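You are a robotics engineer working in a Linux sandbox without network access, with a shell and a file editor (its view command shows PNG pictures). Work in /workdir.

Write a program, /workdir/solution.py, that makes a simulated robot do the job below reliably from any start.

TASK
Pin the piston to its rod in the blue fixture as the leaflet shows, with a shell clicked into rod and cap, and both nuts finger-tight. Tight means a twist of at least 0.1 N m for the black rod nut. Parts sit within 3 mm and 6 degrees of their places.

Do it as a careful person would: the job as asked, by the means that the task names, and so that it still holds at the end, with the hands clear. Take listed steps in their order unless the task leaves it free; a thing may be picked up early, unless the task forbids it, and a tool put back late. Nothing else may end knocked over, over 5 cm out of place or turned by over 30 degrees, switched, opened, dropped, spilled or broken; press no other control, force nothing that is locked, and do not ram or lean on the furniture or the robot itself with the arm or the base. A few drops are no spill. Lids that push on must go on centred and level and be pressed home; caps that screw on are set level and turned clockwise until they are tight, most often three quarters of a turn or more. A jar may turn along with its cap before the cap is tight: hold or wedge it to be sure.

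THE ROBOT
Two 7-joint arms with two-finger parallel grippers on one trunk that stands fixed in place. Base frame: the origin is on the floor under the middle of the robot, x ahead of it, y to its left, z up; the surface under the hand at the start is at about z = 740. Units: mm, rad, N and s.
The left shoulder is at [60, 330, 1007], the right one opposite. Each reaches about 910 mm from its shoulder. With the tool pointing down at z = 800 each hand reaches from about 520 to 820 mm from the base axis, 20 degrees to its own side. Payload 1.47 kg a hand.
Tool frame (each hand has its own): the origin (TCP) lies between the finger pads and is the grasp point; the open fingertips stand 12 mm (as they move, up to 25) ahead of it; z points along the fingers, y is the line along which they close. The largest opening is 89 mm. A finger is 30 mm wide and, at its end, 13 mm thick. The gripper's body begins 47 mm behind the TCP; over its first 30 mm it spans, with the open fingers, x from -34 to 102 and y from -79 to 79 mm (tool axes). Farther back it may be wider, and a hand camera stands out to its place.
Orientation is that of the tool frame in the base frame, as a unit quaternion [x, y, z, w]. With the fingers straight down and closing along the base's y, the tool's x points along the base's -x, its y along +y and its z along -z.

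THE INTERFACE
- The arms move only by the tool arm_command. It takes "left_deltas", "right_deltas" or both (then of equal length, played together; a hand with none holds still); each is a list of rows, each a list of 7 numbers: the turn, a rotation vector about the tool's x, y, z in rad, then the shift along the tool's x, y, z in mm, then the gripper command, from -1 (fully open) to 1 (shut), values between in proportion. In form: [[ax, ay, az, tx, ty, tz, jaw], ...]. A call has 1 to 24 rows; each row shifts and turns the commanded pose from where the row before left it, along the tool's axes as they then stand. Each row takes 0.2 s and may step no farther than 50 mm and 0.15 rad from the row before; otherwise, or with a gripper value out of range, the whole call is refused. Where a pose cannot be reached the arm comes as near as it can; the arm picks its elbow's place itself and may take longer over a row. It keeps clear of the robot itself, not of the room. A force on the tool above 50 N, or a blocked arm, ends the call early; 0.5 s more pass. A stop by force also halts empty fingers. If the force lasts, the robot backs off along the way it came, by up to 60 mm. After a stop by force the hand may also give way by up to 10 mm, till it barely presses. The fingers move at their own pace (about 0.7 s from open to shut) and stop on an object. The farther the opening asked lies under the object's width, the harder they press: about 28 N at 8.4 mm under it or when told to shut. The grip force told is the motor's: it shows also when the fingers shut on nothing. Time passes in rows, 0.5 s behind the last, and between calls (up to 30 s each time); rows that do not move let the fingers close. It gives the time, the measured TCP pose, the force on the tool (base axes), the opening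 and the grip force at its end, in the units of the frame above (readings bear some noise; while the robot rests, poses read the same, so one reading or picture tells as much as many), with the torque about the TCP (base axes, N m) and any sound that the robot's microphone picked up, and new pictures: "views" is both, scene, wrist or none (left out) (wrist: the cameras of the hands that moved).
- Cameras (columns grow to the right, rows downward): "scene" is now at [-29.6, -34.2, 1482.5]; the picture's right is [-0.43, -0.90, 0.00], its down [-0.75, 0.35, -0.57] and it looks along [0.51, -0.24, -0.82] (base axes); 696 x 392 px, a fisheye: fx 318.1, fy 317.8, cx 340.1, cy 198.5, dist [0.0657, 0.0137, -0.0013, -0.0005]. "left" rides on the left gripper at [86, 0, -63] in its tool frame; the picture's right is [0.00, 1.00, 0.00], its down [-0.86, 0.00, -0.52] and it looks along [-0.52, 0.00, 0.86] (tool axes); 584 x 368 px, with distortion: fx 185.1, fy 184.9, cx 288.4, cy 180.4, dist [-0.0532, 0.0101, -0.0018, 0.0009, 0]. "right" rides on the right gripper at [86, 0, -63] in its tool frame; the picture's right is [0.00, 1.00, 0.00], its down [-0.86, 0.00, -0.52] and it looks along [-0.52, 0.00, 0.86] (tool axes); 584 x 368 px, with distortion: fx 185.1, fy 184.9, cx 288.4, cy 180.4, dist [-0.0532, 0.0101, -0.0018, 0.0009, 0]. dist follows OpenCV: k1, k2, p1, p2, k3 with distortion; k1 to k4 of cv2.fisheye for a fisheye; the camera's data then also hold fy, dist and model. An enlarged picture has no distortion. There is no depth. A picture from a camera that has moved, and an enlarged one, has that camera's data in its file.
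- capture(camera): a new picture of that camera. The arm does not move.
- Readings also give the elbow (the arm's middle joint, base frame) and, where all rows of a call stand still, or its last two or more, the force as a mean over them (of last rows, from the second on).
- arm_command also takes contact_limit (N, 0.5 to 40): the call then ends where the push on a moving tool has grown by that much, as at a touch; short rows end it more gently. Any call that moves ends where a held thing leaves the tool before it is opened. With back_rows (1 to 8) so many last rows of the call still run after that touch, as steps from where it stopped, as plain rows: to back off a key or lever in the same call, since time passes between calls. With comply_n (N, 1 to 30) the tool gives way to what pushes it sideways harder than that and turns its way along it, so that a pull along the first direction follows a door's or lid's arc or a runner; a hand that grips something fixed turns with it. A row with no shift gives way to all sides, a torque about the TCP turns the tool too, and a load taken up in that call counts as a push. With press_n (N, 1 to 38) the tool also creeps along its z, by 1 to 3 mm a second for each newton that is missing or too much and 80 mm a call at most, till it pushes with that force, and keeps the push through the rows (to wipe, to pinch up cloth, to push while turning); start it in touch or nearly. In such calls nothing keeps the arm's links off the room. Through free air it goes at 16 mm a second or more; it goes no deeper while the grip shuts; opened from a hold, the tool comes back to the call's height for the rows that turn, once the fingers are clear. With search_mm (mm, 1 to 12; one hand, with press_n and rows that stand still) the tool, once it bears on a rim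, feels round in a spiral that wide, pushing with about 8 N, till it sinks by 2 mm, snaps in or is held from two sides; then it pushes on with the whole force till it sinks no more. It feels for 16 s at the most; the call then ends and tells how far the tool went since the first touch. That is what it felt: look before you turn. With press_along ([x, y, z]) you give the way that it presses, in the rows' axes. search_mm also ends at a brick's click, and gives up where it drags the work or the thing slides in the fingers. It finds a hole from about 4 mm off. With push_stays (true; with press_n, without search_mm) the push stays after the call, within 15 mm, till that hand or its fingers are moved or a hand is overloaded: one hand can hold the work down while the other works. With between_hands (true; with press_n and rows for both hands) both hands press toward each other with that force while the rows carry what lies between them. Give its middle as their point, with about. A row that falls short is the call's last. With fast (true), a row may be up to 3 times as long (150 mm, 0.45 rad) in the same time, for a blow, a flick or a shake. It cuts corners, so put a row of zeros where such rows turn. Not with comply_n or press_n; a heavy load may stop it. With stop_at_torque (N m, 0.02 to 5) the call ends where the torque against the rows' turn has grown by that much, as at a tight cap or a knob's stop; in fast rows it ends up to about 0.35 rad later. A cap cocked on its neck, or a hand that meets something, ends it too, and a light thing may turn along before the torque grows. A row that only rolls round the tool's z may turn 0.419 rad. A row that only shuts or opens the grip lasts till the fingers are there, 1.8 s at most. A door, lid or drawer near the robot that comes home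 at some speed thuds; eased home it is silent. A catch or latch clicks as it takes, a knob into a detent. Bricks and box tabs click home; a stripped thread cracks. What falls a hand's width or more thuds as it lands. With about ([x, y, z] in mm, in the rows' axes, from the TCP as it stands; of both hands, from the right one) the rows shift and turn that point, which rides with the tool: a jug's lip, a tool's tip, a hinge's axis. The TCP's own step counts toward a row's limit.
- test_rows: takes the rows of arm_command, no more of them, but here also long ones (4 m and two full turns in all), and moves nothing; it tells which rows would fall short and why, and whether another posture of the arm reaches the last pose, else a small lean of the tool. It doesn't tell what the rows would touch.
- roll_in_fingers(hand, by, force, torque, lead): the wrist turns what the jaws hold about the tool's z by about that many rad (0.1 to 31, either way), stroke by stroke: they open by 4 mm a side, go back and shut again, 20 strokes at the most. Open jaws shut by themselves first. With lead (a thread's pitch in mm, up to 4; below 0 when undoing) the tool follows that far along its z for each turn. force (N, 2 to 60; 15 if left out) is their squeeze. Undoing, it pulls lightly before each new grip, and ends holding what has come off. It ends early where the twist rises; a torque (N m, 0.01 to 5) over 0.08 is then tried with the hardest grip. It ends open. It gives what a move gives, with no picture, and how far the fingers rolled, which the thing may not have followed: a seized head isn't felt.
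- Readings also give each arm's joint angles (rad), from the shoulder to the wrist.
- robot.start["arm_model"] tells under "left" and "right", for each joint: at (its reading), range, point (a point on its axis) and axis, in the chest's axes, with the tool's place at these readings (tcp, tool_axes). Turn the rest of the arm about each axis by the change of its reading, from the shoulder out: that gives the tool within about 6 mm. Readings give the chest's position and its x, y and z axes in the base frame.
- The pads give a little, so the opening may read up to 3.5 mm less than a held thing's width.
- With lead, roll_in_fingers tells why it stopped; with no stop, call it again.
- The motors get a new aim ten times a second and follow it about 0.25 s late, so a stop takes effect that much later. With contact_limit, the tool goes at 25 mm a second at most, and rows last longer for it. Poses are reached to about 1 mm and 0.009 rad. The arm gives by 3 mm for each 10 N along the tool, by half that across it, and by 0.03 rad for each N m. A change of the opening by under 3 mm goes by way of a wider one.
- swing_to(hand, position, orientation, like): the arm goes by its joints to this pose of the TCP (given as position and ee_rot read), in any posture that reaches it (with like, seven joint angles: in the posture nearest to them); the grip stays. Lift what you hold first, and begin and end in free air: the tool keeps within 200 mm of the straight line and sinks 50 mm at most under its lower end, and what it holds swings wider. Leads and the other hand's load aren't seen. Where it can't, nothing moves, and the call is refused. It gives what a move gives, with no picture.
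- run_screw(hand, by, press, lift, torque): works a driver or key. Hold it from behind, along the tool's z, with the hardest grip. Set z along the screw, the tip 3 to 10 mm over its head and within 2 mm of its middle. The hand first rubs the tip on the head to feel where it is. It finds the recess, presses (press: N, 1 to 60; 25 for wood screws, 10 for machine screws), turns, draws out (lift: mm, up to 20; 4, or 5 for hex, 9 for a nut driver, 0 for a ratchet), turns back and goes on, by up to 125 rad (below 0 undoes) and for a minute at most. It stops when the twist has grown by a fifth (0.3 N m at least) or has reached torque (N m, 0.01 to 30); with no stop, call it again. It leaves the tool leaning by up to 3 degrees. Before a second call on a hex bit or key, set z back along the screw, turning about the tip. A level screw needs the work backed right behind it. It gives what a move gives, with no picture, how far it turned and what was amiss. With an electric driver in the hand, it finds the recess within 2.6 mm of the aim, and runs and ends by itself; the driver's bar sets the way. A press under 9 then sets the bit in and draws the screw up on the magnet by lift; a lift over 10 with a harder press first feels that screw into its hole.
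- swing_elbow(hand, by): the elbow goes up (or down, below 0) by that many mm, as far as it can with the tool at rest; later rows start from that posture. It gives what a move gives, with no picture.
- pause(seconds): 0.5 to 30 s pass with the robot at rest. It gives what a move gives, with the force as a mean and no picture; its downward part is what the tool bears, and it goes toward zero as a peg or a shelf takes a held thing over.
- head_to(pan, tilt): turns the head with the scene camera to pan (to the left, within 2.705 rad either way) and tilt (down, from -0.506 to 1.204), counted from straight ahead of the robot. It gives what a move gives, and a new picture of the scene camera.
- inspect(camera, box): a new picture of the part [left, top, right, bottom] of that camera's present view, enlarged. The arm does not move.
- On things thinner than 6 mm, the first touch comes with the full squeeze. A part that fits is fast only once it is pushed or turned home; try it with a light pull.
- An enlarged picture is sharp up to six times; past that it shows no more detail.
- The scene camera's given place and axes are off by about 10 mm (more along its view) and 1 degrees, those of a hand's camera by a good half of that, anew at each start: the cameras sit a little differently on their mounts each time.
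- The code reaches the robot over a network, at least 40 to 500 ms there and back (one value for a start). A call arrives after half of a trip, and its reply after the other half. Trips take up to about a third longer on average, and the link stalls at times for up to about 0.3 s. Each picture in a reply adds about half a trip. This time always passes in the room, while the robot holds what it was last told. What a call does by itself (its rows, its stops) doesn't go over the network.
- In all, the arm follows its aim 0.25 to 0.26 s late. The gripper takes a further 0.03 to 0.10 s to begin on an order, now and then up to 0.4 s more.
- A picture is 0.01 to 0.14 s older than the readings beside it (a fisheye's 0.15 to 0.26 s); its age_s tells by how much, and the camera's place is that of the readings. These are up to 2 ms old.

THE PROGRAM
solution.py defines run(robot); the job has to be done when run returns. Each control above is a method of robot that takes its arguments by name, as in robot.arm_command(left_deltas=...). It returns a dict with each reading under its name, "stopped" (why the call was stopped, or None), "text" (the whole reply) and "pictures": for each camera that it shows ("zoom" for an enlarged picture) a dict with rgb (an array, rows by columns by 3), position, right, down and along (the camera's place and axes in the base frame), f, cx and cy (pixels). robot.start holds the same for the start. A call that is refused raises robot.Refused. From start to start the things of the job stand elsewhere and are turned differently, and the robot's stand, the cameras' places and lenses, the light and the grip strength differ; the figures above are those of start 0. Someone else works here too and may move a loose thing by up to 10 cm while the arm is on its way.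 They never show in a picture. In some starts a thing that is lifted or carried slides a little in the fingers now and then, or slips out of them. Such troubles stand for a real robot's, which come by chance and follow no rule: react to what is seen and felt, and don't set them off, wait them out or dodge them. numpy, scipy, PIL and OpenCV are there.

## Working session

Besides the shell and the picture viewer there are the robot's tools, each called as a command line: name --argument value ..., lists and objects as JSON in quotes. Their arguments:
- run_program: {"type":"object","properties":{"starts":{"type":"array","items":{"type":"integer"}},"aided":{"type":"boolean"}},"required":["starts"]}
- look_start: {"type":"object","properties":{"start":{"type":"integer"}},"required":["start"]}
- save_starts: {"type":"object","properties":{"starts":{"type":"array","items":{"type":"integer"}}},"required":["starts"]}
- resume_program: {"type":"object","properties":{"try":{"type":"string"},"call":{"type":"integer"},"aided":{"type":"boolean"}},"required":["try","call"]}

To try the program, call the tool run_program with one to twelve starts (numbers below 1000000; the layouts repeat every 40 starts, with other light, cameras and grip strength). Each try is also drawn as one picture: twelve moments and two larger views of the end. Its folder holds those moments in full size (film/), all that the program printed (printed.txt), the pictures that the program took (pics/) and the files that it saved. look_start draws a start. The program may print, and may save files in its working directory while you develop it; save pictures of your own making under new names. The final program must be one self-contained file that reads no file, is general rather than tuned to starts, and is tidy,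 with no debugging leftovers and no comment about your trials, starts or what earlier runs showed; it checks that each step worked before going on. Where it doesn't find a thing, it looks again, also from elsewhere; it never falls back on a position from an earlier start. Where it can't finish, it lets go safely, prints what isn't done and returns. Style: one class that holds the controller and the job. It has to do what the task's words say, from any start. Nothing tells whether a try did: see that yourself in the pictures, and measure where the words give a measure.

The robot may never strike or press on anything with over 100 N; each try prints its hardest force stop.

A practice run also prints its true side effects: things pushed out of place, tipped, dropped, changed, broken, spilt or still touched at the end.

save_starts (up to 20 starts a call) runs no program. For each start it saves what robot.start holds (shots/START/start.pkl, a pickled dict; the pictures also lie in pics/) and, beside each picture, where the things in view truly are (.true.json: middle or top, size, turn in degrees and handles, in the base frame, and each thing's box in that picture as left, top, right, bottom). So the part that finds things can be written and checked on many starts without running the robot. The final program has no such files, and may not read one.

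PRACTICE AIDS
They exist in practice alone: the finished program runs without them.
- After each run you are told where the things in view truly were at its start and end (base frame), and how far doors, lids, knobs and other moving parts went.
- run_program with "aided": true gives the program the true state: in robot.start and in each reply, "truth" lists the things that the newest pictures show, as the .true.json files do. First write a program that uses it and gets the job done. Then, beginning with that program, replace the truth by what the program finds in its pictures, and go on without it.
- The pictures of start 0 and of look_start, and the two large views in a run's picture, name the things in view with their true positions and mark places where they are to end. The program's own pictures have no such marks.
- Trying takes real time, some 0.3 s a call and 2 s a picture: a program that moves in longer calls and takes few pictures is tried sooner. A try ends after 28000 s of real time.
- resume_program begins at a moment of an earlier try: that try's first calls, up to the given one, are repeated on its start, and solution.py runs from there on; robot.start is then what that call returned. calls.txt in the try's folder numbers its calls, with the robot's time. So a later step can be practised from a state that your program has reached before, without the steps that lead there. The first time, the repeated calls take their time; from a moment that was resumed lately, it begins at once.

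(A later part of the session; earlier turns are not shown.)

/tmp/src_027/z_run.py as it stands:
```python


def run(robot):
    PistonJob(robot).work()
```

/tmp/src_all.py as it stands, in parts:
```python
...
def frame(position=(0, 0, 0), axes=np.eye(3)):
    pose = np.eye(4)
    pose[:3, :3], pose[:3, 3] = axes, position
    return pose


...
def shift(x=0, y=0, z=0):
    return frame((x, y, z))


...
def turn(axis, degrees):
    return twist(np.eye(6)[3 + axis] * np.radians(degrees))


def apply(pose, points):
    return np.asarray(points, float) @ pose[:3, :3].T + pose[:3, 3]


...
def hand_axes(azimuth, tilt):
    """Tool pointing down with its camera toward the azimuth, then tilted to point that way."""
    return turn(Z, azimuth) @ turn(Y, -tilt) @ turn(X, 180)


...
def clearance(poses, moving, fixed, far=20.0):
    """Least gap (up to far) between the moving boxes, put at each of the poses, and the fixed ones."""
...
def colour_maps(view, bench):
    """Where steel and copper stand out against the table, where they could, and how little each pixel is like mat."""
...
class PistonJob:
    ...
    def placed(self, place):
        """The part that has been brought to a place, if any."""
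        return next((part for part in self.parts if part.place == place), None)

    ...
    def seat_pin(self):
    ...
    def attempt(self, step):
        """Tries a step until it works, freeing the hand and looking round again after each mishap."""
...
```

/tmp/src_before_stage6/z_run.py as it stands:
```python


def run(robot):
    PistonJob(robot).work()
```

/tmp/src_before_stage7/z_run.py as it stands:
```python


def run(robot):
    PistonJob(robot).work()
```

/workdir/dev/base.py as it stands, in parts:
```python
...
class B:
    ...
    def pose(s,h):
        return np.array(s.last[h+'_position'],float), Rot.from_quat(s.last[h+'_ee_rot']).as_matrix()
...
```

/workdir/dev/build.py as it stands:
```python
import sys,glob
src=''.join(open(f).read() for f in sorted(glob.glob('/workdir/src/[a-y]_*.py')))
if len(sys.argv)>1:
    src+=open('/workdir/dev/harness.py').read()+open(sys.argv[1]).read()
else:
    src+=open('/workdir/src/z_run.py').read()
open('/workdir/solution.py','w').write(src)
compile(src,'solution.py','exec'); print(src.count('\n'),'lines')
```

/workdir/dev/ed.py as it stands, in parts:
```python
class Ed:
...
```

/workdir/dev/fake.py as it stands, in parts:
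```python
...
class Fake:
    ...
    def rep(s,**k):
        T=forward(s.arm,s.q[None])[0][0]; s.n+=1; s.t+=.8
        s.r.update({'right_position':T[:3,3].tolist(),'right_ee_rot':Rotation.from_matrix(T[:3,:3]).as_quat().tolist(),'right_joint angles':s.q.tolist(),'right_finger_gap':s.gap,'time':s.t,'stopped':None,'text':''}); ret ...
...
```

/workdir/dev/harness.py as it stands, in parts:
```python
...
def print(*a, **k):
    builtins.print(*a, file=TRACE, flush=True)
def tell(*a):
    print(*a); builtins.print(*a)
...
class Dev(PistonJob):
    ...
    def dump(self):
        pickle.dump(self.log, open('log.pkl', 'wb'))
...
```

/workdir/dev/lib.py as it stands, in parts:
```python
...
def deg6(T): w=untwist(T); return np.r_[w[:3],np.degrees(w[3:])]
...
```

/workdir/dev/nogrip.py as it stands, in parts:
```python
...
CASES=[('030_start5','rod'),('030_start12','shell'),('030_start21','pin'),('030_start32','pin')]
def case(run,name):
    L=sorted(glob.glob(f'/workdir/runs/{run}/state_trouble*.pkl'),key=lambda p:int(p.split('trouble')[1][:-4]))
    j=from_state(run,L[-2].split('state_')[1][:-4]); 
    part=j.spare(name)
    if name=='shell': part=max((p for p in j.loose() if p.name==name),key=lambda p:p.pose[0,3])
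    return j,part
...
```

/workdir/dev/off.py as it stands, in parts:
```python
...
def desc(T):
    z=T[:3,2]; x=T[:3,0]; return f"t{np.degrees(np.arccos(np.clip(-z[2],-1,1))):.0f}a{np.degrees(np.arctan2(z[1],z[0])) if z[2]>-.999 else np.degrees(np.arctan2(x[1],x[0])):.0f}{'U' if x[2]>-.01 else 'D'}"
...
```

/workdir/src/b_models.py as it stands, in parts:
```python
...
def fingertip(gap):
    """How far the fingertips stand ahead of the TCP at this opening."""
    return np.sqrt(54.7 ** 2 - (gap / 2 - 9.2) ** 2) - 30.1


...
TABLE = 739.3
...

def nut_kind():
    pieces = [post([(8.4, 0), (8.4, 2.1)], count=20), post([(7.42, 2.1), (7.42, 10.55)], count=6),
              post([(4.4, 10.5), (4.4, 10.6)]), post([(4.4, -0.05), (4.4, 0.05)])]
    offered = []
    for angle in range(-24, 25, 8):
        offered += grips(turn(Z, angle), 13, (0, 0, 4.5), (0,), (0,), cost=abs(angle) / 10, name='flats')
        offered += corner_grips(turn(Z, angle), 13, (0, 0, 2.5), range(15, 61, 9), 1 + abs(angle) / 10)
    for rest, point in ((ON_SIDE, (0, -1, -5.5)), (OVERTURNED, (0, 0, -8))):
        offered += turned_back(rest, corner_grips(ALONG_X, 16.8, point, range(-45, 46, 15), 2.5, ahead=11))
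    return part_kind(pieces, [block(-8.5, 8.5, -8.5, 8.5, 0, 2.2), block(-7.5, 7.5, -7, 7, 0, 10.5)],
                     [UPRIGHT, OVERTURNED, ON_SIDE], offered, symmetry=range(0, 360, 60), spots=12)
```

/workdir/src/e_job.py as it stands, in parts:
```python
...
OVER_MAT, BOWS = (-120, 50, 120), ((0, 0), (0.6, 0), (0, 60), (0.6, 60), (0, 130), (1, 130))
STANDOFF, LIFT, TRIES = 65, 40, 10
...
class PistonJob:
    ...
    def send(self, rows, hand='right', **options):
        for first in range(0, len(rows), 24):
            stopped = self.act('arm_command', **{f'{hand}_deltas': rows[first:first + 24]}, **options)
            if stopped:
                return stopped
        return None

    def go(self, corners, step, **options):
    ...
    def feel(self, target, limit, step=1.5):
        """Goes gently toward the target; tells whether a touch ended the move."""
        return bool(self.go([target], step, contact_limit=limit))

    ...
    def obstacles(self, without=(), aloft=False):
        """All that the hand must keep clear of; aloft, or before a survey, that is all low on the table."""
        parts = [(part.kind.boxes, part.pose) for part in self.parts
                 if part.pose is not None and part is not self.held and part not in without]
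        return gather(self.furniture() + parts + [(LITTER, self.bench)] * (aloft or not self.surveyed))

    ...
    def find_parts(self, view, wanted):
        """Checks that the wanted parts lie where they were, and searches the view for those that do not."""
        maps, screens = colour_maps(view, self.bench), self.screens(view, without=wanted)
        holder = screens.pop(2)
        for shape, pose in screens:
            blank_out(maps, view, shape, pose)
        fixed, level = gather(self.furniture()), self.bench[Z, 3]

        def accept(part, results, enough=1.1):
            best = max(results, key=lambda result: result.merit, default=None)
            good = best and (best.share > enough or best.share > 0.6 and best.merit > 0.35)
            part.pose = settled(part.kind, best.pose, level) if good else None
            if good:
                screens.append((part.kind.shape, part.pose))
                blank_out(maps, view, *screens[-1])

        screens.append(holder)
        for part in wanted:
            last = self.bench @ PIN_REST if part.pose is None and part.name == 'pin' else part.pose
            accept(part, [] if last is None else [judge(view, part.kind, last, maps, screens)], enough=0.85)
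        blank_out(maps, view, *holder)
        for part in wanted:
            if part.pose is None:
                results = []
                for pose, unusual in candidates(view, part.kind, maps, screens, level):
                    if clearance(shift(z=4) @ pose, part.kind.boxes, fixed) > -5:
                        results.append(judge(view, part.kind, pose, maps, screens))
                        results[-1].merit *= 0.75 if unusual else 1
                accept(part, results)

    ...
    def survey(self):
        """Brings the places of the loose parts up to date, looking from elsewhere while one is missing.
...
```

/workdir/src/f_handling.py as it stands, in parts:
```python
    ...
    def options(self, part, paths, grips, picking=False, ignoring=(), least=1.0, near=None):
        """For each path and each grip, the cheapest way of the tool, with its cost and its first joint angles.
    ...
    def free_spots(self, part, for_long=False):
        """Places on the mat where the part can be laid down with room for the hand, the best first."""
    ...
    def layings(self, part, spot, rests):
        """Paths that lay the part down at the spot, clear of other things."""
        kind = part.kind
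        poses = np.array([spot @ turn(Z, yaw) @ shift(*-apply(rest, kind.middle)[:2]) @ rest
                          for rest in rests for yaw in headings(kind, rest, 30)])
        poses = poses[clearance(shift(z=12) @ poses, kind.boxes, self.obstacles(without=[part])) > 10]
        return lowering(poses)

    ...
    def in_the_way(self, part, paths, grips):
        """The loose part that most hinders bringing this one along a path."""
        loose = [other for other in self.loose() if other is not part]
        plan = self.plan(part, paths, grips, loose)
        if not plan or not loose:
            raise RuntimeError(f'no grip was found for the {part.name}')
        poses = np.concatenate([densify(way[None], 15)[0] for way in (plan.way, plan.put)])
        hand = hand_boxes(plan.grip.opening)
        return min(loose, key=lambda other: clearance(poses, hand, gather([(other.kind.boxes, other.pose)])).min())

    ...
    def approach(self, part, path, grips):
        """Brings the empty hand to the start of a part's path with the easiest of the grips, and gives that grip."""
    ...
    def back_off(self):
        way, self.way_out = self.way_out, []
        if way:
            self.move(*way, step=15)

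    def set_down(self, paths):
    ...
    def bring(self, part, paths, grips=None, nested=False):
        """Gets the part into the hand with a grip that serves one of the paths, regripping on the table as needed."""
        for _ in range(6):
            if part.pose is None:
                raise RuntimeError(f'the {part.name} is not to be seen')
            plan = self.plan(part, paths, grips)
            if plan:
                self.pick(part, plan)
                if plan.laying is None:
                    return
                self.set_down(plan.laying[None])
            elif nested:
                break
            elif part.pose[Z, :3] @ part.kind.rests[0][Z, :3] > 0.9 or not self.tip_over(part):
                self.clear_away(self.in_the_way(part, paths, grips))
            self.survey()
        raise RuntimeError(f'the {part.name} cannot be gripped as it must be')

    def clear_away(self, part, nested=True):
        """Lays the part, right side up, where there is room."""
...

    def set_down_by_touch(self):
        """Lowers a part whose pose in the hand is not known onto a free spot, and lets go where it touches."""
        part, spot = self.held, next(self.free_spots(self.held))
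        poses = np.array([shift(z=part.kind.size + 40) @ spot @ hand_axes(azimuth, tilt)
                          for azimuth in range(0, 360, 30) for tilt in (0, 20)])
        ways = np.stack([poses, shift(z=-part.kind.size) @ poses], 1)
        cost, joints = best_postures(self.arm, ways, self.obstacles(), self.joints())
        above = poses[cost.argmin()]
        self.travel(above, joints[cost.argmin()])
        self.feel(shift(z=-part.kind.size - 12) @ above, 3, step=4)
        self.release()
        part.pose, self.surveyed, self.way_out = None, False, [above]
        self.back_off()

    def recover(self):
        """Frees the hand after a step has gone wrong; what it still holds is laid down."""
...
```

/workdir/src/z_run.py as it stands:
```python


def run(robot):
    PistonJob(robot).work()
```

```bash
cd /workdir && cat > /tmp/e2.py <<'EOF'
exec(open('/workdir/dev/ed.py').read())
with Ed('b_models.py') as e:
    e.rep('''def nut_kind():''', '''def leaning_presses():
    """Ways of pressing on a point with the lowest corner of the shut fingertips."""
    poses = [hand_axes(azimuth, tilt) @ turn(X, lean)
             for azimuth in range(0, 180, 30) for tilt in (-25, 0, 20, 40) for lean in (-25, 0, 25)]
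    return [Record(pose=pose @ shift(*np.sign(pose[Z, :2].round(2)) * (13, 5), -fingertip(0)), width=0.0, opening=0.0,
                   cost=10 * (1 + pose[Z, Z])) for pose in poses]


def nut_kind():''')
with Ed('f_handling.py') as e:
    e.rep('''        """The loose part that most hinders bringing this one along a path."""''',
          '''        """The loose part that most hinders bringing this one along a path; None if no loose part is to blame."""''')
    e.rep('''            raise RuntimeError(f'no grip was found for the {part.name}')
''', '''            return None
''')
    e.rep('''                self.clear_away(self.in_the_way(part, paths, grips))
''', '''                other = self.in_the_way(part, paths, grips)
                if other:
                    self.clear_away(other)
                else:
                    self.drag(part)
''')
    e.rep('''    def set_down_by_touch(self):''', '''    def drag(self, part):
        """Presses the shut fingertips on a part that cannot be gripped where it lies, and slides it into the open."""
        x, y, z = apply(part.pose, part.kind.middle)
        spot, moves = shift(x, y, max(z, TABLE + 12)), [apply(turn(Z, a), (60, 0, 0)) for a in range(0, 360, 20)]
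        tracks = np.array([[frame(share * move + (0, 0, 10)) @ part.pose for share in np.linspace(0, 1, 7)]
                           for move in moves])
        room = clearance(tracks, part.kind.boxes, self.obstacles(without=[part]), far=9)
        paths = np.array([[shift(z=LIFT) @ spot, spot, frame(move) @ spot] for move in moves])
        cost = self.options(part, paths, leaning_presses()).cost.min(1) + (9 - room).mean(1)
        cost += 0.2 * norm(paths[:, -1, :3, 3] - apply(self.bench, OVER_MAT), axis=1)
        cost[room.min(1) < min(room[0, 0], 1) - 2] = np.inf
        if np.isinf(cost.min()):
            raise RuntimeError(f'the fingers cannot get at the {part.name}')
        press = self.approach(part, paths[cost.argmin()], leaning_presses())
        if self.feel(shift(x, y, TABLE + 4) @ press, 4, step=3):
            end = frame(moves[cost.argmin()]) @ self.aimed
            self.way_out = [end @ shift(z=-STANDOFF)]
            self.go([end], 4, press_n=10, press_along=(-end[Z, :3]).tolist())
        self.back_off()

    def set_down_by_touch(self):''')
with Ed('e_job.py') as e:
    e.rep('''        maps, screens = colour_maps(view, self.bench), self.screens(view, without=wanted)
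        holder = screens.pop(2)
''', '''        lining = self.placed('cap')
        maps, screens = colour_maps(view, self.bench), self.screens(view, without=[*wanted, lining])
        if lining:
            maps['steel'] = maps['both']
        holder = screens.pop(2)
''')
    e.rep("enough=0.85", "enough=0.78")
EOF
python3 /tmp/e2.py; python3 dev/build.py; cat dev/fake.py | head -60; cat > /tmp/t.py <<'EOF'
__name__='x'
exec(open('/workdir/dev/nogrip.py').read())
for run,name in CASES:
    j,part=case(run,name); t=time.time()
    print(run,name,deg6(inv(j.bench)@part.pose).round())
    try:
        if name=='pin':
            j.seat_pin(); print(j.line)
        else:
            go=j.go
            def g(c,s,**o):
                if o: print('  go',o,deg6(inv(j.bench)@j.aimed).round(),(inv(j.bench)@c[-1])[:3,3].round(),desc(c[-1]))
                return go(c,s)
            j.go=g; j.feel=lambda T,*a,**k:(go([shift(z=10)@T],20),True)[1]
            j.drag(part)
    except RuntimeError as e: print('  ',e)
    print('  ',time.time()-t)
EOF
OMP_NUM_THREADS=1 python3 /tmp/t.py
```

```text
2147 lines
exec(open('/workdir/dev/lib.py').read())
class Fake:
    class Refused(Exception): pass
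    def __init__(s,n):
        s.start=start0(n); s.arm=make_arm(s.start); s.q=np.array(s.start['right_joint angles']); s.r=dict(s.start); s.t=0; s.gap=89.; s.width=None; s.n=0; s.trace=[]
    def rep(s,**k):
        T=forward(s.arm,s.q[None])[0][0]; s.n+=1; s.t+=.8
        s.r.update({'right_position':T[:3,3].tolist(),'right_ee_rot':Rotation.from_matrix(T[:3,:3]).as_quat().tolist(),'right_joint angles':s.q.tolist(),'right_finger_gap':s.gap,'time':s.t,'stopped':None,'text':''}); return dict(s.r,**k)
    def arm_command(s,right_deltas=None,left_deltas=None,**k):
        if left_deltas: s.r['left_position']=[380,380,1100]; return s.rep()
        T=forward(s.arm,s.q[None])[0][0]
        for r in right_deltas:
            assert norm(r[:3])<=.15 and norm(r[3:6])<=50
            T=T@twist(np.r_[r[3:6],r[:3]]); q,m=pursue(s.arm,s.q[None],T[None],4); s.q=np.clip(q[0],s.arm.limits[:,0],s.arm.limits[:,1]); s.t+=.2
            s.gap=max(44.5*(1-r[6]),s.width or 0); s.trace.append(s.q)
        return s.rep()
    def swing_to(s,hand,position,orientation,like):
        T=frame(position,Rotation.from_quat(orientation).as_matrix()); q,m=pursue(s.arm,np.array([like]),T[None],10); assert m[0]<1
        s.t+=1+abs(q[0]-s.q).max(); s.trace+=list(np.linspace(s.q,q[0],10)); s.q=q[0]; return s.rep()
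    def roll_in_fingers(s,**k): return s.rep(text='stopped rose to the torque', **{'fingers rolled': 45})
030_start5 rod [62. 92. 10. -4. 90.  4.]
  go {'press_n': 10, 'press_along': [0.4226182617400063, -2.4148738564377936e-12, 0.9063077870369736]} [ 15.  86.  41. 114. 113. -25.] [-41. 107.  41.] t25a-90D
   4.826502084732056
030_start12 shell [100.  35.  22.  -0.  -0. 158.]
   the fingers cannot get at the shell
   0.6490750312805176
030_start21 pin [-144. -153.    9.    0.    0.   -3.]
 17:t35a-93D>L 9en:t20a180D>t20a-0D D0 D0 D2
   14.837785482406616
030_start32 pin [   7. -128.    9.    0.    0.   42.]
 17:t5a-48D>L 9en:t20a-180D>t20a0D b[-4,60,27]
   8.420596361160278
```

```bash
cd /workdir && cat > dev/t_drag.py <<'EOF'
TRIES = 4
def run(robot):
    j = Dev(robot); t0 = time.time()
    def where(p): return None if p.pose is None else np.r_[apply(inv(j.bench) @ p.pose, p.kind.middle).round(), p.pose[2, 2].round(1)]
    def test(p):
        try:
            j.recover(); a = where(p); j.drag(p); j.survey(); tell('DRAG', p.name, a, '->', where(p))
        except RuntimeError as e: tell('DRAG', p.name, 'failed', e)
    def lay(p, rest):
        spot = next(j.free_spots(p)); paths = j.layings(p, spot, [rest]); j.bring(p, paths); j.set_down(paths); j.survey()
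    try:
        j.attempt(j.get_ready); j.survey()
        for p in (j.rod, j.cap, j.parts[4], j.parts[6], j.piston): test(p)
        j.attempt(lambda: lay(j.parts[5], j.parts[5].kind.rests[1])); test(j.parts[5])
        j.attempt(lambda: lay(j.pin, j.pin.kind.rests[0])); test(j.pin)
        for step in (j.seat_piston, j.seat_rod, j.seat_pin, j.push_pin):
            tell(step.__name__, j.attempt(step))
    except Exception as e:
        print(traceback.format_exc()); tell(repr(e))
    j.dump(); print('wall', time.time() - t0, 'cpu', time.process_time())
EOF
python3 dev/build.py dev/t_drag.py
```

```text
2281 lines
```

run_program --starts '[21,32,5,8]' --aided true

```text
start 21: the program ran to its end; ended at 437 s after 286 calls; force stops 1, the hardest at 50 N; side effects: pr shell1 is still touched; picture: runs/031_start21/film.png
truly, at the start (base frame, mm): piston middle [397.0, -296.0, 765.0], turned 39.0 degrees; connecting rod middle [493.0, -102.0, 750.0], turned -88.0 degrees; piston pin middle [410.0, -371.0, 767.0], turned -90.0 degrees; rod cap middle [471.0, -182.0, 754.0], turned -178.0 degrees; bearing shell middle [350.0, -204.0, 750.0], turned -79.0 degrees; bearing shell middle [293.0, -262.0, 750.0], turned -113.0 degrees; black rod nut middle [479.0, -388.0, 745.0], turned -91.0 degrees; black rod nut middle [305.0, -122.0, 745.0], turned -23.0 degrees; air line plug middle [380.0, 28.0, 746.0], turned 90.0 degrees; air line plug middle [420.0, 28.0, 746.0], turned 90.0 degrees; air line plug middle [340.0, 28.0, 746.0], turned 90.0 degrees; air line plug middle [460.0, 28.0, 746.0], turned 90.0 degrees; air line plug middle [300.0, 28.0, 746.0], turned 90.0 degrees
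truly, at the end (base frame, mm): piston middle [397.0, -296.0, 765.0], turned 39.0 degrees; connecting rod middle [493.0, -102.0, 750.0], turned -88.0 degrees; piston pin middle [410.0, -371.0, 767.0], turned -90.0 degrees; rod cap middle [426.0, -216.0, 754.0], turned -175.0 degrees; bearing shell middle [378.0, -180.0, 750.0], turned -83.0 degrees; bearing shell middle [352.0, -167.0, 835.0], turned -92.0 degrees; black rod nut middle [479.0, -388.0, 745.0], turned -91.0 degrees; black rod nut middle [305.0, -121.0, 745.0], turned -30.0 degrees; air line plug middle [380.0, 28.0, 746.0], turned 90.0 degrees; air line plug middle [340.0, 28.0, 746.0], turned 90.0 degrees; air line plug middle [420.0, 28.0, 746.0], turned 90.0 degrees; air line plug middle [300.0, 28.0, 746.0], turned 90.0 degrees; air line plug middle [460.0, 28.0, 746.0], turned 90.0 degrees; valve bridge middle [415.0, 530.0, 748.0], turned -86.0 degrees; valve bridge middle [415.0, 580.0, 748.0], turned -94.0 degrees; piston and rod leaflet middle [783.0, -249.0, 953.0], turned -88.0 degrees
DRAG rod [-56. 170.  10.   0.] -> [-57. 170.  10.   0.]
DRAG cap [-79.  89.  14.   1.] -> [-124.   56.   14.    1.]
DRAG shell [-199.   67.   11.    1.] -> [-172.   92.   11.    1.]
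DRAG nut [-244.  150.    5.    1.] -> [-245.  150.    5.    1.]
DRAG piston [-153.  -25.   25.    1.] -> [-153.  -25.   25.    1.]
gave up lambda0
DRAG shell failed no clear way leads there
gave up lambda0
DRAG pin failed no clear way leads there
gave up seat_piston0
seat_piston False
gave up seat_rod0
seat_rod False
gave up seat_pin0
seat_pin False
gave up push_pin0
push_pin False

start 32: the program ran to its end; ended at 801 s after 543 calls; force stops 0; side effects: none; picture: runs/031_start32/film.png
truly, at the start (base frame, mm): piston middle [400.0, -367.0, 765.0], turned -125.0 degrees; connecting rod middle [532.0, -188.0, 750.0], turned -73.0 degrees; piston pin middle [410.0, -472.0, 767.0], turned -90.0 degrees; rod cap middle [418.0, -539.0, 754.0], turned -7.0 degrees; bearing shell middle [348.0, -188.0, 750.0], turned -76.0 degrees; bearing shell middle [294.0, -205.0, 750.0], turned -109.0 degrees; black rod nut middle [321.0, -529.0, 745.0], turned -142.0 degrees; black rod nut middle [381.0, -247.0, 745.0], turned -114.0 degrees; air line plug middle [380.0, -72.0, 746.0], turned 90.0 degrees; air line plug middle [420.0, -72.0, 746.0], turned 90.0 degrees; air line plug middle [340.0, -72.0, 746.0], turned 90.0 degrees; air line plug middle [460.0, -72.0, 746.0], turned 90.0 degrees; air line plug middle [300.0, -72.0, 746.0], turned 90.0 degrees; air line chart middle [777.0, 97.0, 953.0], turned -90.0 degrees
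truly, at the end (base frame, mm): piston middle [550.0, -371.0, 769.0], turned -90.0 degrees; connecting rod middle [551.0, -371.0, 847.0], turned -90.0 degrees; piston pin middle [551.0, -371.0, 771.0], turned 90.0 degrees; rod cap middle [462.0, -506.0, 754.0], turned -2.0 degrees; bearing shell middle [348.0, -188.0, 750.0], turned -75.0 degrees; bearing shell middle [355.0, -400.0, 750.0], turned 32.0 degrees; black rod nut middle [321.0, -530.0, 745.0], turned -144.0 degrees; black rod nut middle [381.0, -247.0, 745.0], turned -114.0 degrees; air line plug middle [420.0, -72.0, 746.0], turned 90.0 degrees; air line plug middle [380.0, -72.0, 746.0], turned 90.0 degrees; air line plug middle [460.0, -72.0, 746.0], turned 90.0 degrees; air line plug middle [340.0, -72.0, 746.0], turned 90.0 degrees; air line plug middle [300.0, -72.0, 746.0], turned 90.0 degrees; valve bridge middle [415.0, 430.0, 748.0], turned -86.0 degrees; valve bridge middle [415.0, 480.0, 748.0], turned -94.0 degrees; piston and rod leaflet middle [780.0, -368.0, 953.0], turned -90.0 degrees
DRAG rod [-18. 183.  10.  -0.] -> [-18. 183.  10.  -0.]
DRAG cap [-132. -168.   14.    1.] -> [ -88. -135.   14.    1.]
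DRAG shell [-202.  183.   11.    1.] -> [-202.  183.   11.    1.]
DRAG nut [-229. -158.    5.    1.] -> [-229. -158.    5.    1.]
DRAG piston [-150.    4.   25.    1.] -> [-129.   52.   25.    1.]
DRAG shell [-215.  -21.    8.   -0.] -> [-195.  -28.   11.    1.]
DRAG pin [  39. -141.    9.    1.] -> [  24. -148.    9.    1.]
seat_piston True
seat_rod True
seat_pin True
push_pin True

start 5: the program ran to its end; ended at 727 s after 510 calls; force stops 1, the hardest at 50 N; side effects: none; picture: runs/031_start5/film.png
truly, at the start (base frame, mm): piston middle [413.0, -285.0, 765.0], turned -169.0 degrees; connecting rod middle [543.0, -102.0, 750.0], turned -97.0 degrees; piston pin middle [410.0, -372.0, 767.0], turned -90.0 degrees; rod cap middle [397.0, -157.0, 754.0], turned -115.0 degrees; bearing shell middle [293.0, -82.0, 750.0], turned -95.0 degrees; bearing shell middle [335.0, -217.0, 750.0], turned -73.0 degrees; black rod nut middle [564.0, -393.0, 745.0], turned 30.0 degrees; black rod nut middle [413.0, -41.0, 745.0], turned -41.0 degrees; air line plug middle [380.0, 28.0, 746.0], turned 90.0 degrees; air line plug middle [420.0, 28.0, 746.0], turned 90.0 degrees; air line plug middle [340.0, 28.0, 746.0], turned 90.0 degrees; air line plug middle [460.0, 28.0, 746.0], turned 90.0 degrees; air line plug middle [300.0, 28.0, 746.0], turned 90.0 degrees
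truly, at the end (base frame, mm): piston middle [550.0, -271.0, 769.0], turned -90.0 degrees; connecting rod middle [550.0, -271.0, 847.0], turned -89.0 degrees; piston pin middle [551.0, -271.0, 771.0], turned -90.0 degrees; rod cap middle [427.0, -183.0, 750.0], turned -128.0 degrees; bearing shell middle [351.0, -321.0, 750.0], turned -117.0 degrees; bearing shell middle [373.0, -182.0, 750.0], turned -84.0 degrees; black rod nut middle [564.0, -393.0, 745.0], turned 30.0 degrees; black rod nut middle [413.0, -41.0, 745.0], turned -41.0 degrees; air line plug middle [460.0, 28.0, 746.0], turned 90.0 degrees; air line plug middle [420.0, 28.0, 746.0], turned 90.0 degrees; air line plug middle [380.0, 28.0, 746.0], turned 90.0 degrees; air line plug middle [340.0, 28.0, 746.0], turned 90.0 degrees; piston and rod leaflet middle [783.0, -244.0, 953.0], turned -89.0 degrees; air line plug middle [300.0, 28.0, 746.0], turned 90.0 degrees; valve bridge middle [415.0, 530.0, 748.0], turned -86.0 degrees; valve bridge middle [415.0, 580.0, 748.0], turned -94.0 degrees
DRAG rod [ -7. 170.  10.   0.] -> [ -7. 170.  10.   0.]
DRAG cap [-153.  114.   14.    1.] -> [-122.   89.   10.    0.]
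DRAG shell [-215.   55.   11.    1.] -> [-177.   90.   11.    1.]
DRAG nut [-137.  231.    5.    1.] -> [-137.  231.    5.    1.]
DRAG piston [-137.  -13.   25.    1.] -> [-113.    6.   25.    1.]
DRAG shell [-215.  -35.    8.   -0.] -> [-199.  -50.   11.    1.]
DRAG pin [-229.  173.    9.    1.] -> [-222.  160.    9.    1.]
seat_piston True
seat_rod True
seat_pin True
push_pin True

start 8: the program ran to its end; ended at 764 s after 478 calls; force stops 0; side effects: none; picture: runs/031_start8/film.png
truly, at the start (base frame, mm): piston middle [469.0, -302.0, 765.0], turned -167.0 degrees; connecting rod middle [615.0, -126.0, 750.0], turned -70.0 degrees; piston pin middle [460.0, -422.0, 767.0], turned -90.0 degrees; rod cap middle [513.0, -227.0, 754.0], turned 3.0 degrees; bearing shell middle [358.0, -118.0, 750.0], turned -119.0 degrees; bearing shell middle [386.0, -229.0, 750.0], turned -90.0 degrees; black rod nut middle [475.0, -491.0, 745.0], turned -99.0 degrees; black rod nut middle [451.0, -124.0, 745.0], turned 23.0 degrees; air line plug middle [470.0, -22.0, 746.0], turned 90.0 degrees; air line plug middle [430.0, -22.0, 746.0], turned 90.0 degrees; air line plug middle [510.0, -22.0, 746.0], turned 90.0 degrees; air line plug middle [390.0, -22.0, 746.0], turned 90.0 degrees; air line plug middle [350.0, -22.0, 746.0], turned 90.0 degrees; air line chart middle [827.0, 147.0, 953.0], turned -90.0 degrees
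truly, at the end (base frame, mm): piston middle [600.0, -322.0, 769.0], turned -90.0 degrees; connecting rod middle [600.0, -321.0, 847.0], turned -90.0 degrees; piston pin middle [601.0, -321.0, 771.0], turned -90.0 degrees; rod cap middle [459.0, -226.0, 754.0], turned 0.0 degrees; bearing shell middle [397.0, -377.0, 750.0], turned 37.0 degrees; bearing shell middle [392.0, -261.0, 750.0], turned -86.0 degrees; black rod nut middle [482.0, -479.0, 748.0], turned -21.0 degrees; black rod nut middle [451.0, -124.0, 745.0], turned 23.0 degrees; air line plug middle [470.0, -22.0, 746.0], turned 90.0 degrees; air line plug middle [430.0, -22.0, 746.0], turned 90.0 degrees; air line plug middle [510.0, -22.0, 746.0], turned 90.0 degrees; air line plug middle [390.0, -22.0, 746.0], turned 90.0 degrees; air line plug middle [350.0, -22.0, 746.0], turned 90.0 degrees; piston and rod leaflet middle [833.0, -316.0, 953.0], turned -90.0 degrees; valve bridge middle [465.0, 480.0, 748.0], turned -86.0 degrees; valve bridge middle [465.0, 530.0, 748.0], turned -94.0 degrees
DRAG rod [ 15. 195.  10.  -0.] -> [ 14. 195.  10.   0.]
DRAG cap [-87.  95.  14.   1.] -> [-141.   96.   14.    1.]
DRAG shell [-214.   93.   11.    1.] -> [-208.   60.   11.    1.]
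DRAG nut [-125. -169.    5.    1.] -> [-119.  -158.     7.    -0.2]
DRAG piston [-131.   20.   25.    1.] -> [-89.  34.  25.   1.]
DRAG shell [-215.  -35.    8.   -0.] -> [-203.  -56.   11.    1.]
DRAG pin [-227.  171.    9.    1.] -> [-219.  158.    9.    1.]
seat_piston True
seat_rod True
seat_pin True
push_pin True
```

```bash
cd /workdir && grep -n "DRAG\|Trouble\|50 N\|above\|force" runs/031_start21/trace.txt | cut -c1-330 | head -40; echo; grep -n "above\|force on" runs/031_start5/trace.txt | cut -c1-330 | head; echo;  grep -n "press_n" runs/031_start5/trace.txt | cut -c1-300
```

```text
98:DRAG rod [-56. 170.  10.   0.] -> [-57. 170.  10.   0.]
117:DRAG cap [-79.  89.  14.   1.] -> [-124.   56.   14.    1.]
137:DRAG shell [-199.   67.   11.    1.] -> [-172.   92.   11.    1.]
156:DRAG nut [-244.  150.    5.    1.] -> [-245.  150.    5.    1.]
160:  [148] t227 arm_c n15 {'press_n': 10, 'press_along': [-0.0018849304449583713, 0.0015733500062714188, 0.999996985798945]} at [-148.2   -24.63   66.75] F[0.  0.2 0.9] M[0.   0.   0.01] gap 0.0  stops so far: 1, the hardest at 50 N | stopped in row 3 : the force on the tool passed its limit at 50 N (the readings are from after
161:  [149] t229 arm_c n6  at [-96.24  -5.18 130.45] F[-0.4 -0.1  0.7] M[0.02 0.02 0.02] gap 0.0  stops so far: 1, the hardest at 50 N
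162:  [150] t233 arm_c n15  at [-131.13   29.52  349.95] F[0.  0.  0.1] M[0.   0.02 0.01] gap 0.0  stops so far: 1, the hardest at 50 N
163:  [151] t235 arm_c n1  at [-131.03   29.52  349.85] F[ 0.3 -0.3  0.6] M[0.   0.02 0.  ] gap 88.9  stops so far: 1, the hardest at 50 N
170:DRAG piston [-153.  -25.   25.    1.] -> [-153.  -25.   25.    1.]
172:  [157] t238 arm_c n3  at [-131.15   29.52  348.91] F[-0.4 -0.1 -0.2] M[ 0.01 -0.05 -0.04] gap 88.9  stops so far: 1, the hardest at 50 N
173:  [158] t239 arm_c n1  at [-131.15   29.52  348.91] F[-0.9  0.1 -0.2] M[-0.03  0.01 -0.02] gap 88.9  stops so far: 1, the hardest at 50 N
181:  [164] t244 arm_c n1  at [-131.13   29.52  348.91] F[0.1 0.  0.2] M[-0.01 -0.01  0.  ] gap 27.7  stops so far: 1, the hardest at 50 N
182:  [165] t246 swing n0  at [-151.7    42.88  256.51] F[-1.  -0.2  0.6] M[ 0.02 -0.01  0.01] gap 27.7 dq 0.01 q [ 0.04 -0.45  0.26  2.38  0.04  1.17 -0.09] stops so far: 1, the hardest at 50 N
183:  [166] t247 swing n0  at [-190.57   52.4   169.21] F[-0.4  0.5 -0.2] M[-0.01  0.02  0.01] gap 27.7 dq 0.04 q [ 0.28 -0.27  0.17  2.47 -0.12  1.16 -0.24] stops so far: 1, the hardest at 50 N
184:  [167] t248 swing n0  at [-240.99   44.45   95.21] F[-0.6  0.4  0.9] M[-0.02 -0.03  0.02] gap 27.7 dq 0.15 q [ 0.43 -0.09  0.17  2.56 -0.29  1.14 -0.39] stops so far: 1, the hardest at 50 N
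185:  [168] t249 arm_c n1  at [-240.89   44.55   86.11] F[0.4 0.6 0.6] M[0.   0.02 0.01] gap 27.7  stops so far: 1, the hardest at 50 N
188:  [170] t250 arm_c n2  at [-246.22   34.96   66.51] F[ 0.2 -0.6  0.4] M[-0.01 -0.01  0.  ] gap 27.7  stops so far: 1, the hardest at 50 N
189:  [171] t251 arm_c n2  at [-247.63   32.27   62.01] F[ 1.5 -0.4  1.1] M[ 0.02  0.01 -0.02] gap 27.7  stops so far: 1, the hardest at 50 N
190:  [172] t252 arm_c n1  at [-248.43   31.27   60.11] F[ 0.7 -0.2 -0.4] M[-0.02  0.02  0.01] gap 27.7  stops so far: 1, the hardest at 50 N
192:  [173] t254 arm_c n7 {'contact_limit': 5} at [-253.58   15.38   31.51] F[ 0.2 -0.1 -0.3] M[-0.04 -0.01  0.04] gap 27.7  stops so far: 1, the hardest at 50 N
193:  [174] t255 arm_c n2 {'contact_limit': 5} at [-254.08   14.79   29.61] F[ 0.3 -0.4  1.3] M[ 0.01  0.03 -0.01] gap 27.7  stops so far: 1, the hardest at 50 N
194:  [175] t256 arm_c n1  at [-254.28   14.79   29.71] F[ 0.3  0.5 -0.8] M[-0.02  0.    0.01] gap 17.0  stops so far: 1, the hardest at 50 N
195:  [176] t257 arm_c n3  at [-255.38   15.69   69.41] F[ 0.7  0.  -0.4] M[ 0.    0.   -0.04] gap 17.0  stops so far: 1, the hardest at 50 N
198:  [178] t264 arm_c n1  at [-261.49   11.61   89.01] F[ 0.4  0.3 -0.6] M[-0.02  0.    0.02] gap 17.0  stops so far: 1, the hardest at 50 N
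199:  [179] t266 swing n0  at [-211.32  -33.24   92.41] F[ 0.4  0.8 -0.2] M[ 0.01  0.   -0.01] gap 17.0 dq 0.07 q [ 0.25 -0.15  0.04  2.62 -0.32  1.03 -0.12] stops so far: 1, the hardest at 50 N
200:  [180] t267 swing n0  at [-191.75   24.2   103.21] F[-0.4  0.2 -0.2] M[ 0.01 -0.03  0.01] gap 17.0 dq 0.03 q [ 0.22 -0.09  0.03  2.5   0.03  1.04  0.38] stops so far: 1, the hardest at 50 N
201:  [181] t268 swing n0  at [-161.1    76.01   93.71] F[-0.3  0.1 -1.1] M[-0.01  0.03  0.  ] gap 17.0 dq 0.03 q [ 0.22 -0.08  0.05  2.55  0.33  0.8   0.88] stops so far: 1, the hardest at 50 N
202:  [182] t270 swing n0  at [-126.65   92.01   91.51] F[-1.1  0.2 -0.4] M[-0.02 -0.05 -0.04] gap 17.0 dq 0.08 q [ 0.22 -0.08  0.08  2.61  0.64  0.54  1.38] stops so far: 1, the hardest at 50 N
203:  [183] t271 swing n0  at [-167.41  105.83   92.11] F[-0.3  0.4 -0.3] M[ 0.02  0.01 -0.01] gap 17.0 dq 0.07 q [ 0.31 -0.25  0.25  2.86  0.86  0.2   1.89] stops so far: 1, the hardest at 50 N
204:  [184] t272 swing n0  at [-129.57   87.32  105.21] F[-0.4 -0.3 -0.3] M[ 0.03 -0.01 -0.01] gap 17.0 dq 0.02 q [ 0.33 -0.2   0.2   2.8   1.1   0.1   1.99] stops so far: 1, the hardest at 50 N
205:  [185] t273 swing n0  at [-101.45   58.34  112.31] F[-0.1 -0.8 -0.6] M[-0.01  0.02  0.  ] gap 17.0 dq 0.02 q [ 0.32 -0.15  0.16  2.74  1.32  0.    2.1 ] stops so far: 1, the hardest at 50 N
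206:  [186] t274 swing n0  at [-87.35  24.99 113.21] F[ 0.8 -0.9  0.7] M[-0.06  0.09 -0.04] gap 17.0 dq 0.01 q [ 0.31 -0.09  0.14  2.67  1.59 -0.09  2.18] stops so far: 1, the hardest at 50 N
207:  [187] t275 swing n0  at [-107.46  -46.55   96.31] F[-0.1 -0.2 -0.7] M[-0.02  0.   -0.01] gap 17.0 dq 0.08 q [ 0.29 -0.    0.12  2.62  1.9  -0.31  2.26] stops so far: 1, the hardest at 50 N
208:  [188] t276 swing n0  at [-160.73 -104.39   86.01] F[ 0.4 -1.1  0.4] M[ 0.06  0.03 -0.01] gap 17.0 dq 0.17 q [ 0.27  0.08  0.1   2.58  2.14 -0.55  2.4 ] stops so far: 1, the hardest at 50 N
209:  [189] t278 swing n0  at [-234.11 -130.77   88.01] F[ 0.  -0.4 -0.3] M[ 0.02  0.02 -0.01] gap 17.0 dq 0.04 q [ 0.47  0.17 -0.14  2.52  2.44 -0.76  2.49] stops so far: 1, the hardest at 50 N
210:  [190] t278 arm_c n1  at [-230.02 -135.19   69.51] F[-0.1  0.3 -0.3] M[-0.02  0.02  0.01] gap 17.0  stops so far: 1, the hardest at 50 N
213:  [192] t281 arm_c n7 {'contact_limit': 5} at [-228.12 -135.18   35.99] F[ 0.  -0.4 -0.2] M[-0.03 -0.02  0.01] gap 17.0  stops so far: 1, the hardest at 50 N
214:  [193] t283 arm_c n11 {'contact_limit': 2} at [-231.02 -134.57   29.59] F[ 0.  -0.5  0.2] M[ 0.03  0.02 -0.01] gap 17.0  stops so far: 1, the hardest at 50 N | stopped in row 8 : TOUCH; the commanded pose now lies on the row's line, as far along as the tool got
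216:  [194] t284 arm_c n1  at [-230.92 -134.57   29.59] F[ 0.3 -0.3  0.5] M[ 0.    0.   -0.01] gap 28.3  stops so far: 1, the hardest at 50 N
217:  [195] t286 arm_c n5  at [-231.32 -101.77   87.09] F[-0.7  0.4  0.1] M[ 0.03 -0.05  0.  ] gap 28.3  stops so far: 1, the hardest at 50 N

163:  [151] t250 arm_c n16 {'press_n': 10, 'press_along': [0.001596288260806576, 0.0022110941800001028, 0.9999962814562442]} at [-104.05   14.35   67.77] F[-0.1  0.7  1.1] M[ 0.03 -0.01 -0.01] gap 0.0  stops so far: 1, the hardest at 50 N | stopped in row 13 : the force on the tool passed its limit at 50 N (the readings are from

85:  [81] t130 arm_c n15 {'press_n': 10, 'press_along': [0.0030156465187792295, -0.0029766126771271456, 0.9999910227862268]} at [-33.84 123.09  23.98] F[2.2 7.  9. ] M[ 0.12  0.07 -0.07] gap 0.0  
106:  [100] t160 arm_c n15 {'press_n': 10, 'press_along': [0.006465707618308888, -0.004039877409944816, 0.9999709365854126]} at [-107.38   75.22   25.  ] F[ 0.4 -0.3  0.1] M[ 0.   -0.01  0.  ] gap 0.0  
124:  [116] t191 arm_c n16 {'press_n': 10, 'press_along': [0.4264941384169449, -0.003904861301626524, 0.9044818969742858]} at [-174.39   90.2    30.14] F[-7.  -4.2  9.5] M[-0.07  0.19  0.01] gap 0.1  
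143:  [133] t224 arm_c n15 {'press_n': 10, 'press_along': [0.0034396822315434774, -0.002148465906166773, 0.9999917763063837]} at [-125.63  179.66   23.84] F[-2.2  8.6  9.5] M[ 0.15  0.16 -0.1 ] gap 0.0  
163:  [151] t250 arm_c n16 {'press_n': 10, 'press_along': [0.001596288260806576, 0.0022110941800001028, 0.9999962814562442]} at [-104.05   14.35   67.77] F[-0.1  0.7  1.1] M[ 0.03 -0.01 -0.01] gap 0.0  stops so far: 1, the hardest at 50 N | stopped in row 13 : the force on the tool passed its limit 
247:  [224] t348 arm_c n16 {'press_n': 10, 'press_along': [-0.3426357474359327, 0.0042021687132573005, 0.939458932767753]} at [-184.26    9.12   27.57] F[-6.5 -6.1 13.9] M[-0.1   0.17  0.03] gap 0.0  stops so far: 1, the hardest at 50 N
320:  [286] t432 arm_c n16 {'press_n': 10, 'press_along': [-0.0006104893156310486, 0.0013753994782304782, 0.9999988677888942]} at [-185.19  136.63   23.87] F[-9.4  3.1 14.2] M[ 0.04  0.08 -0.03] gap 0.2  stops so far: 1, the hardest at 50 N
```

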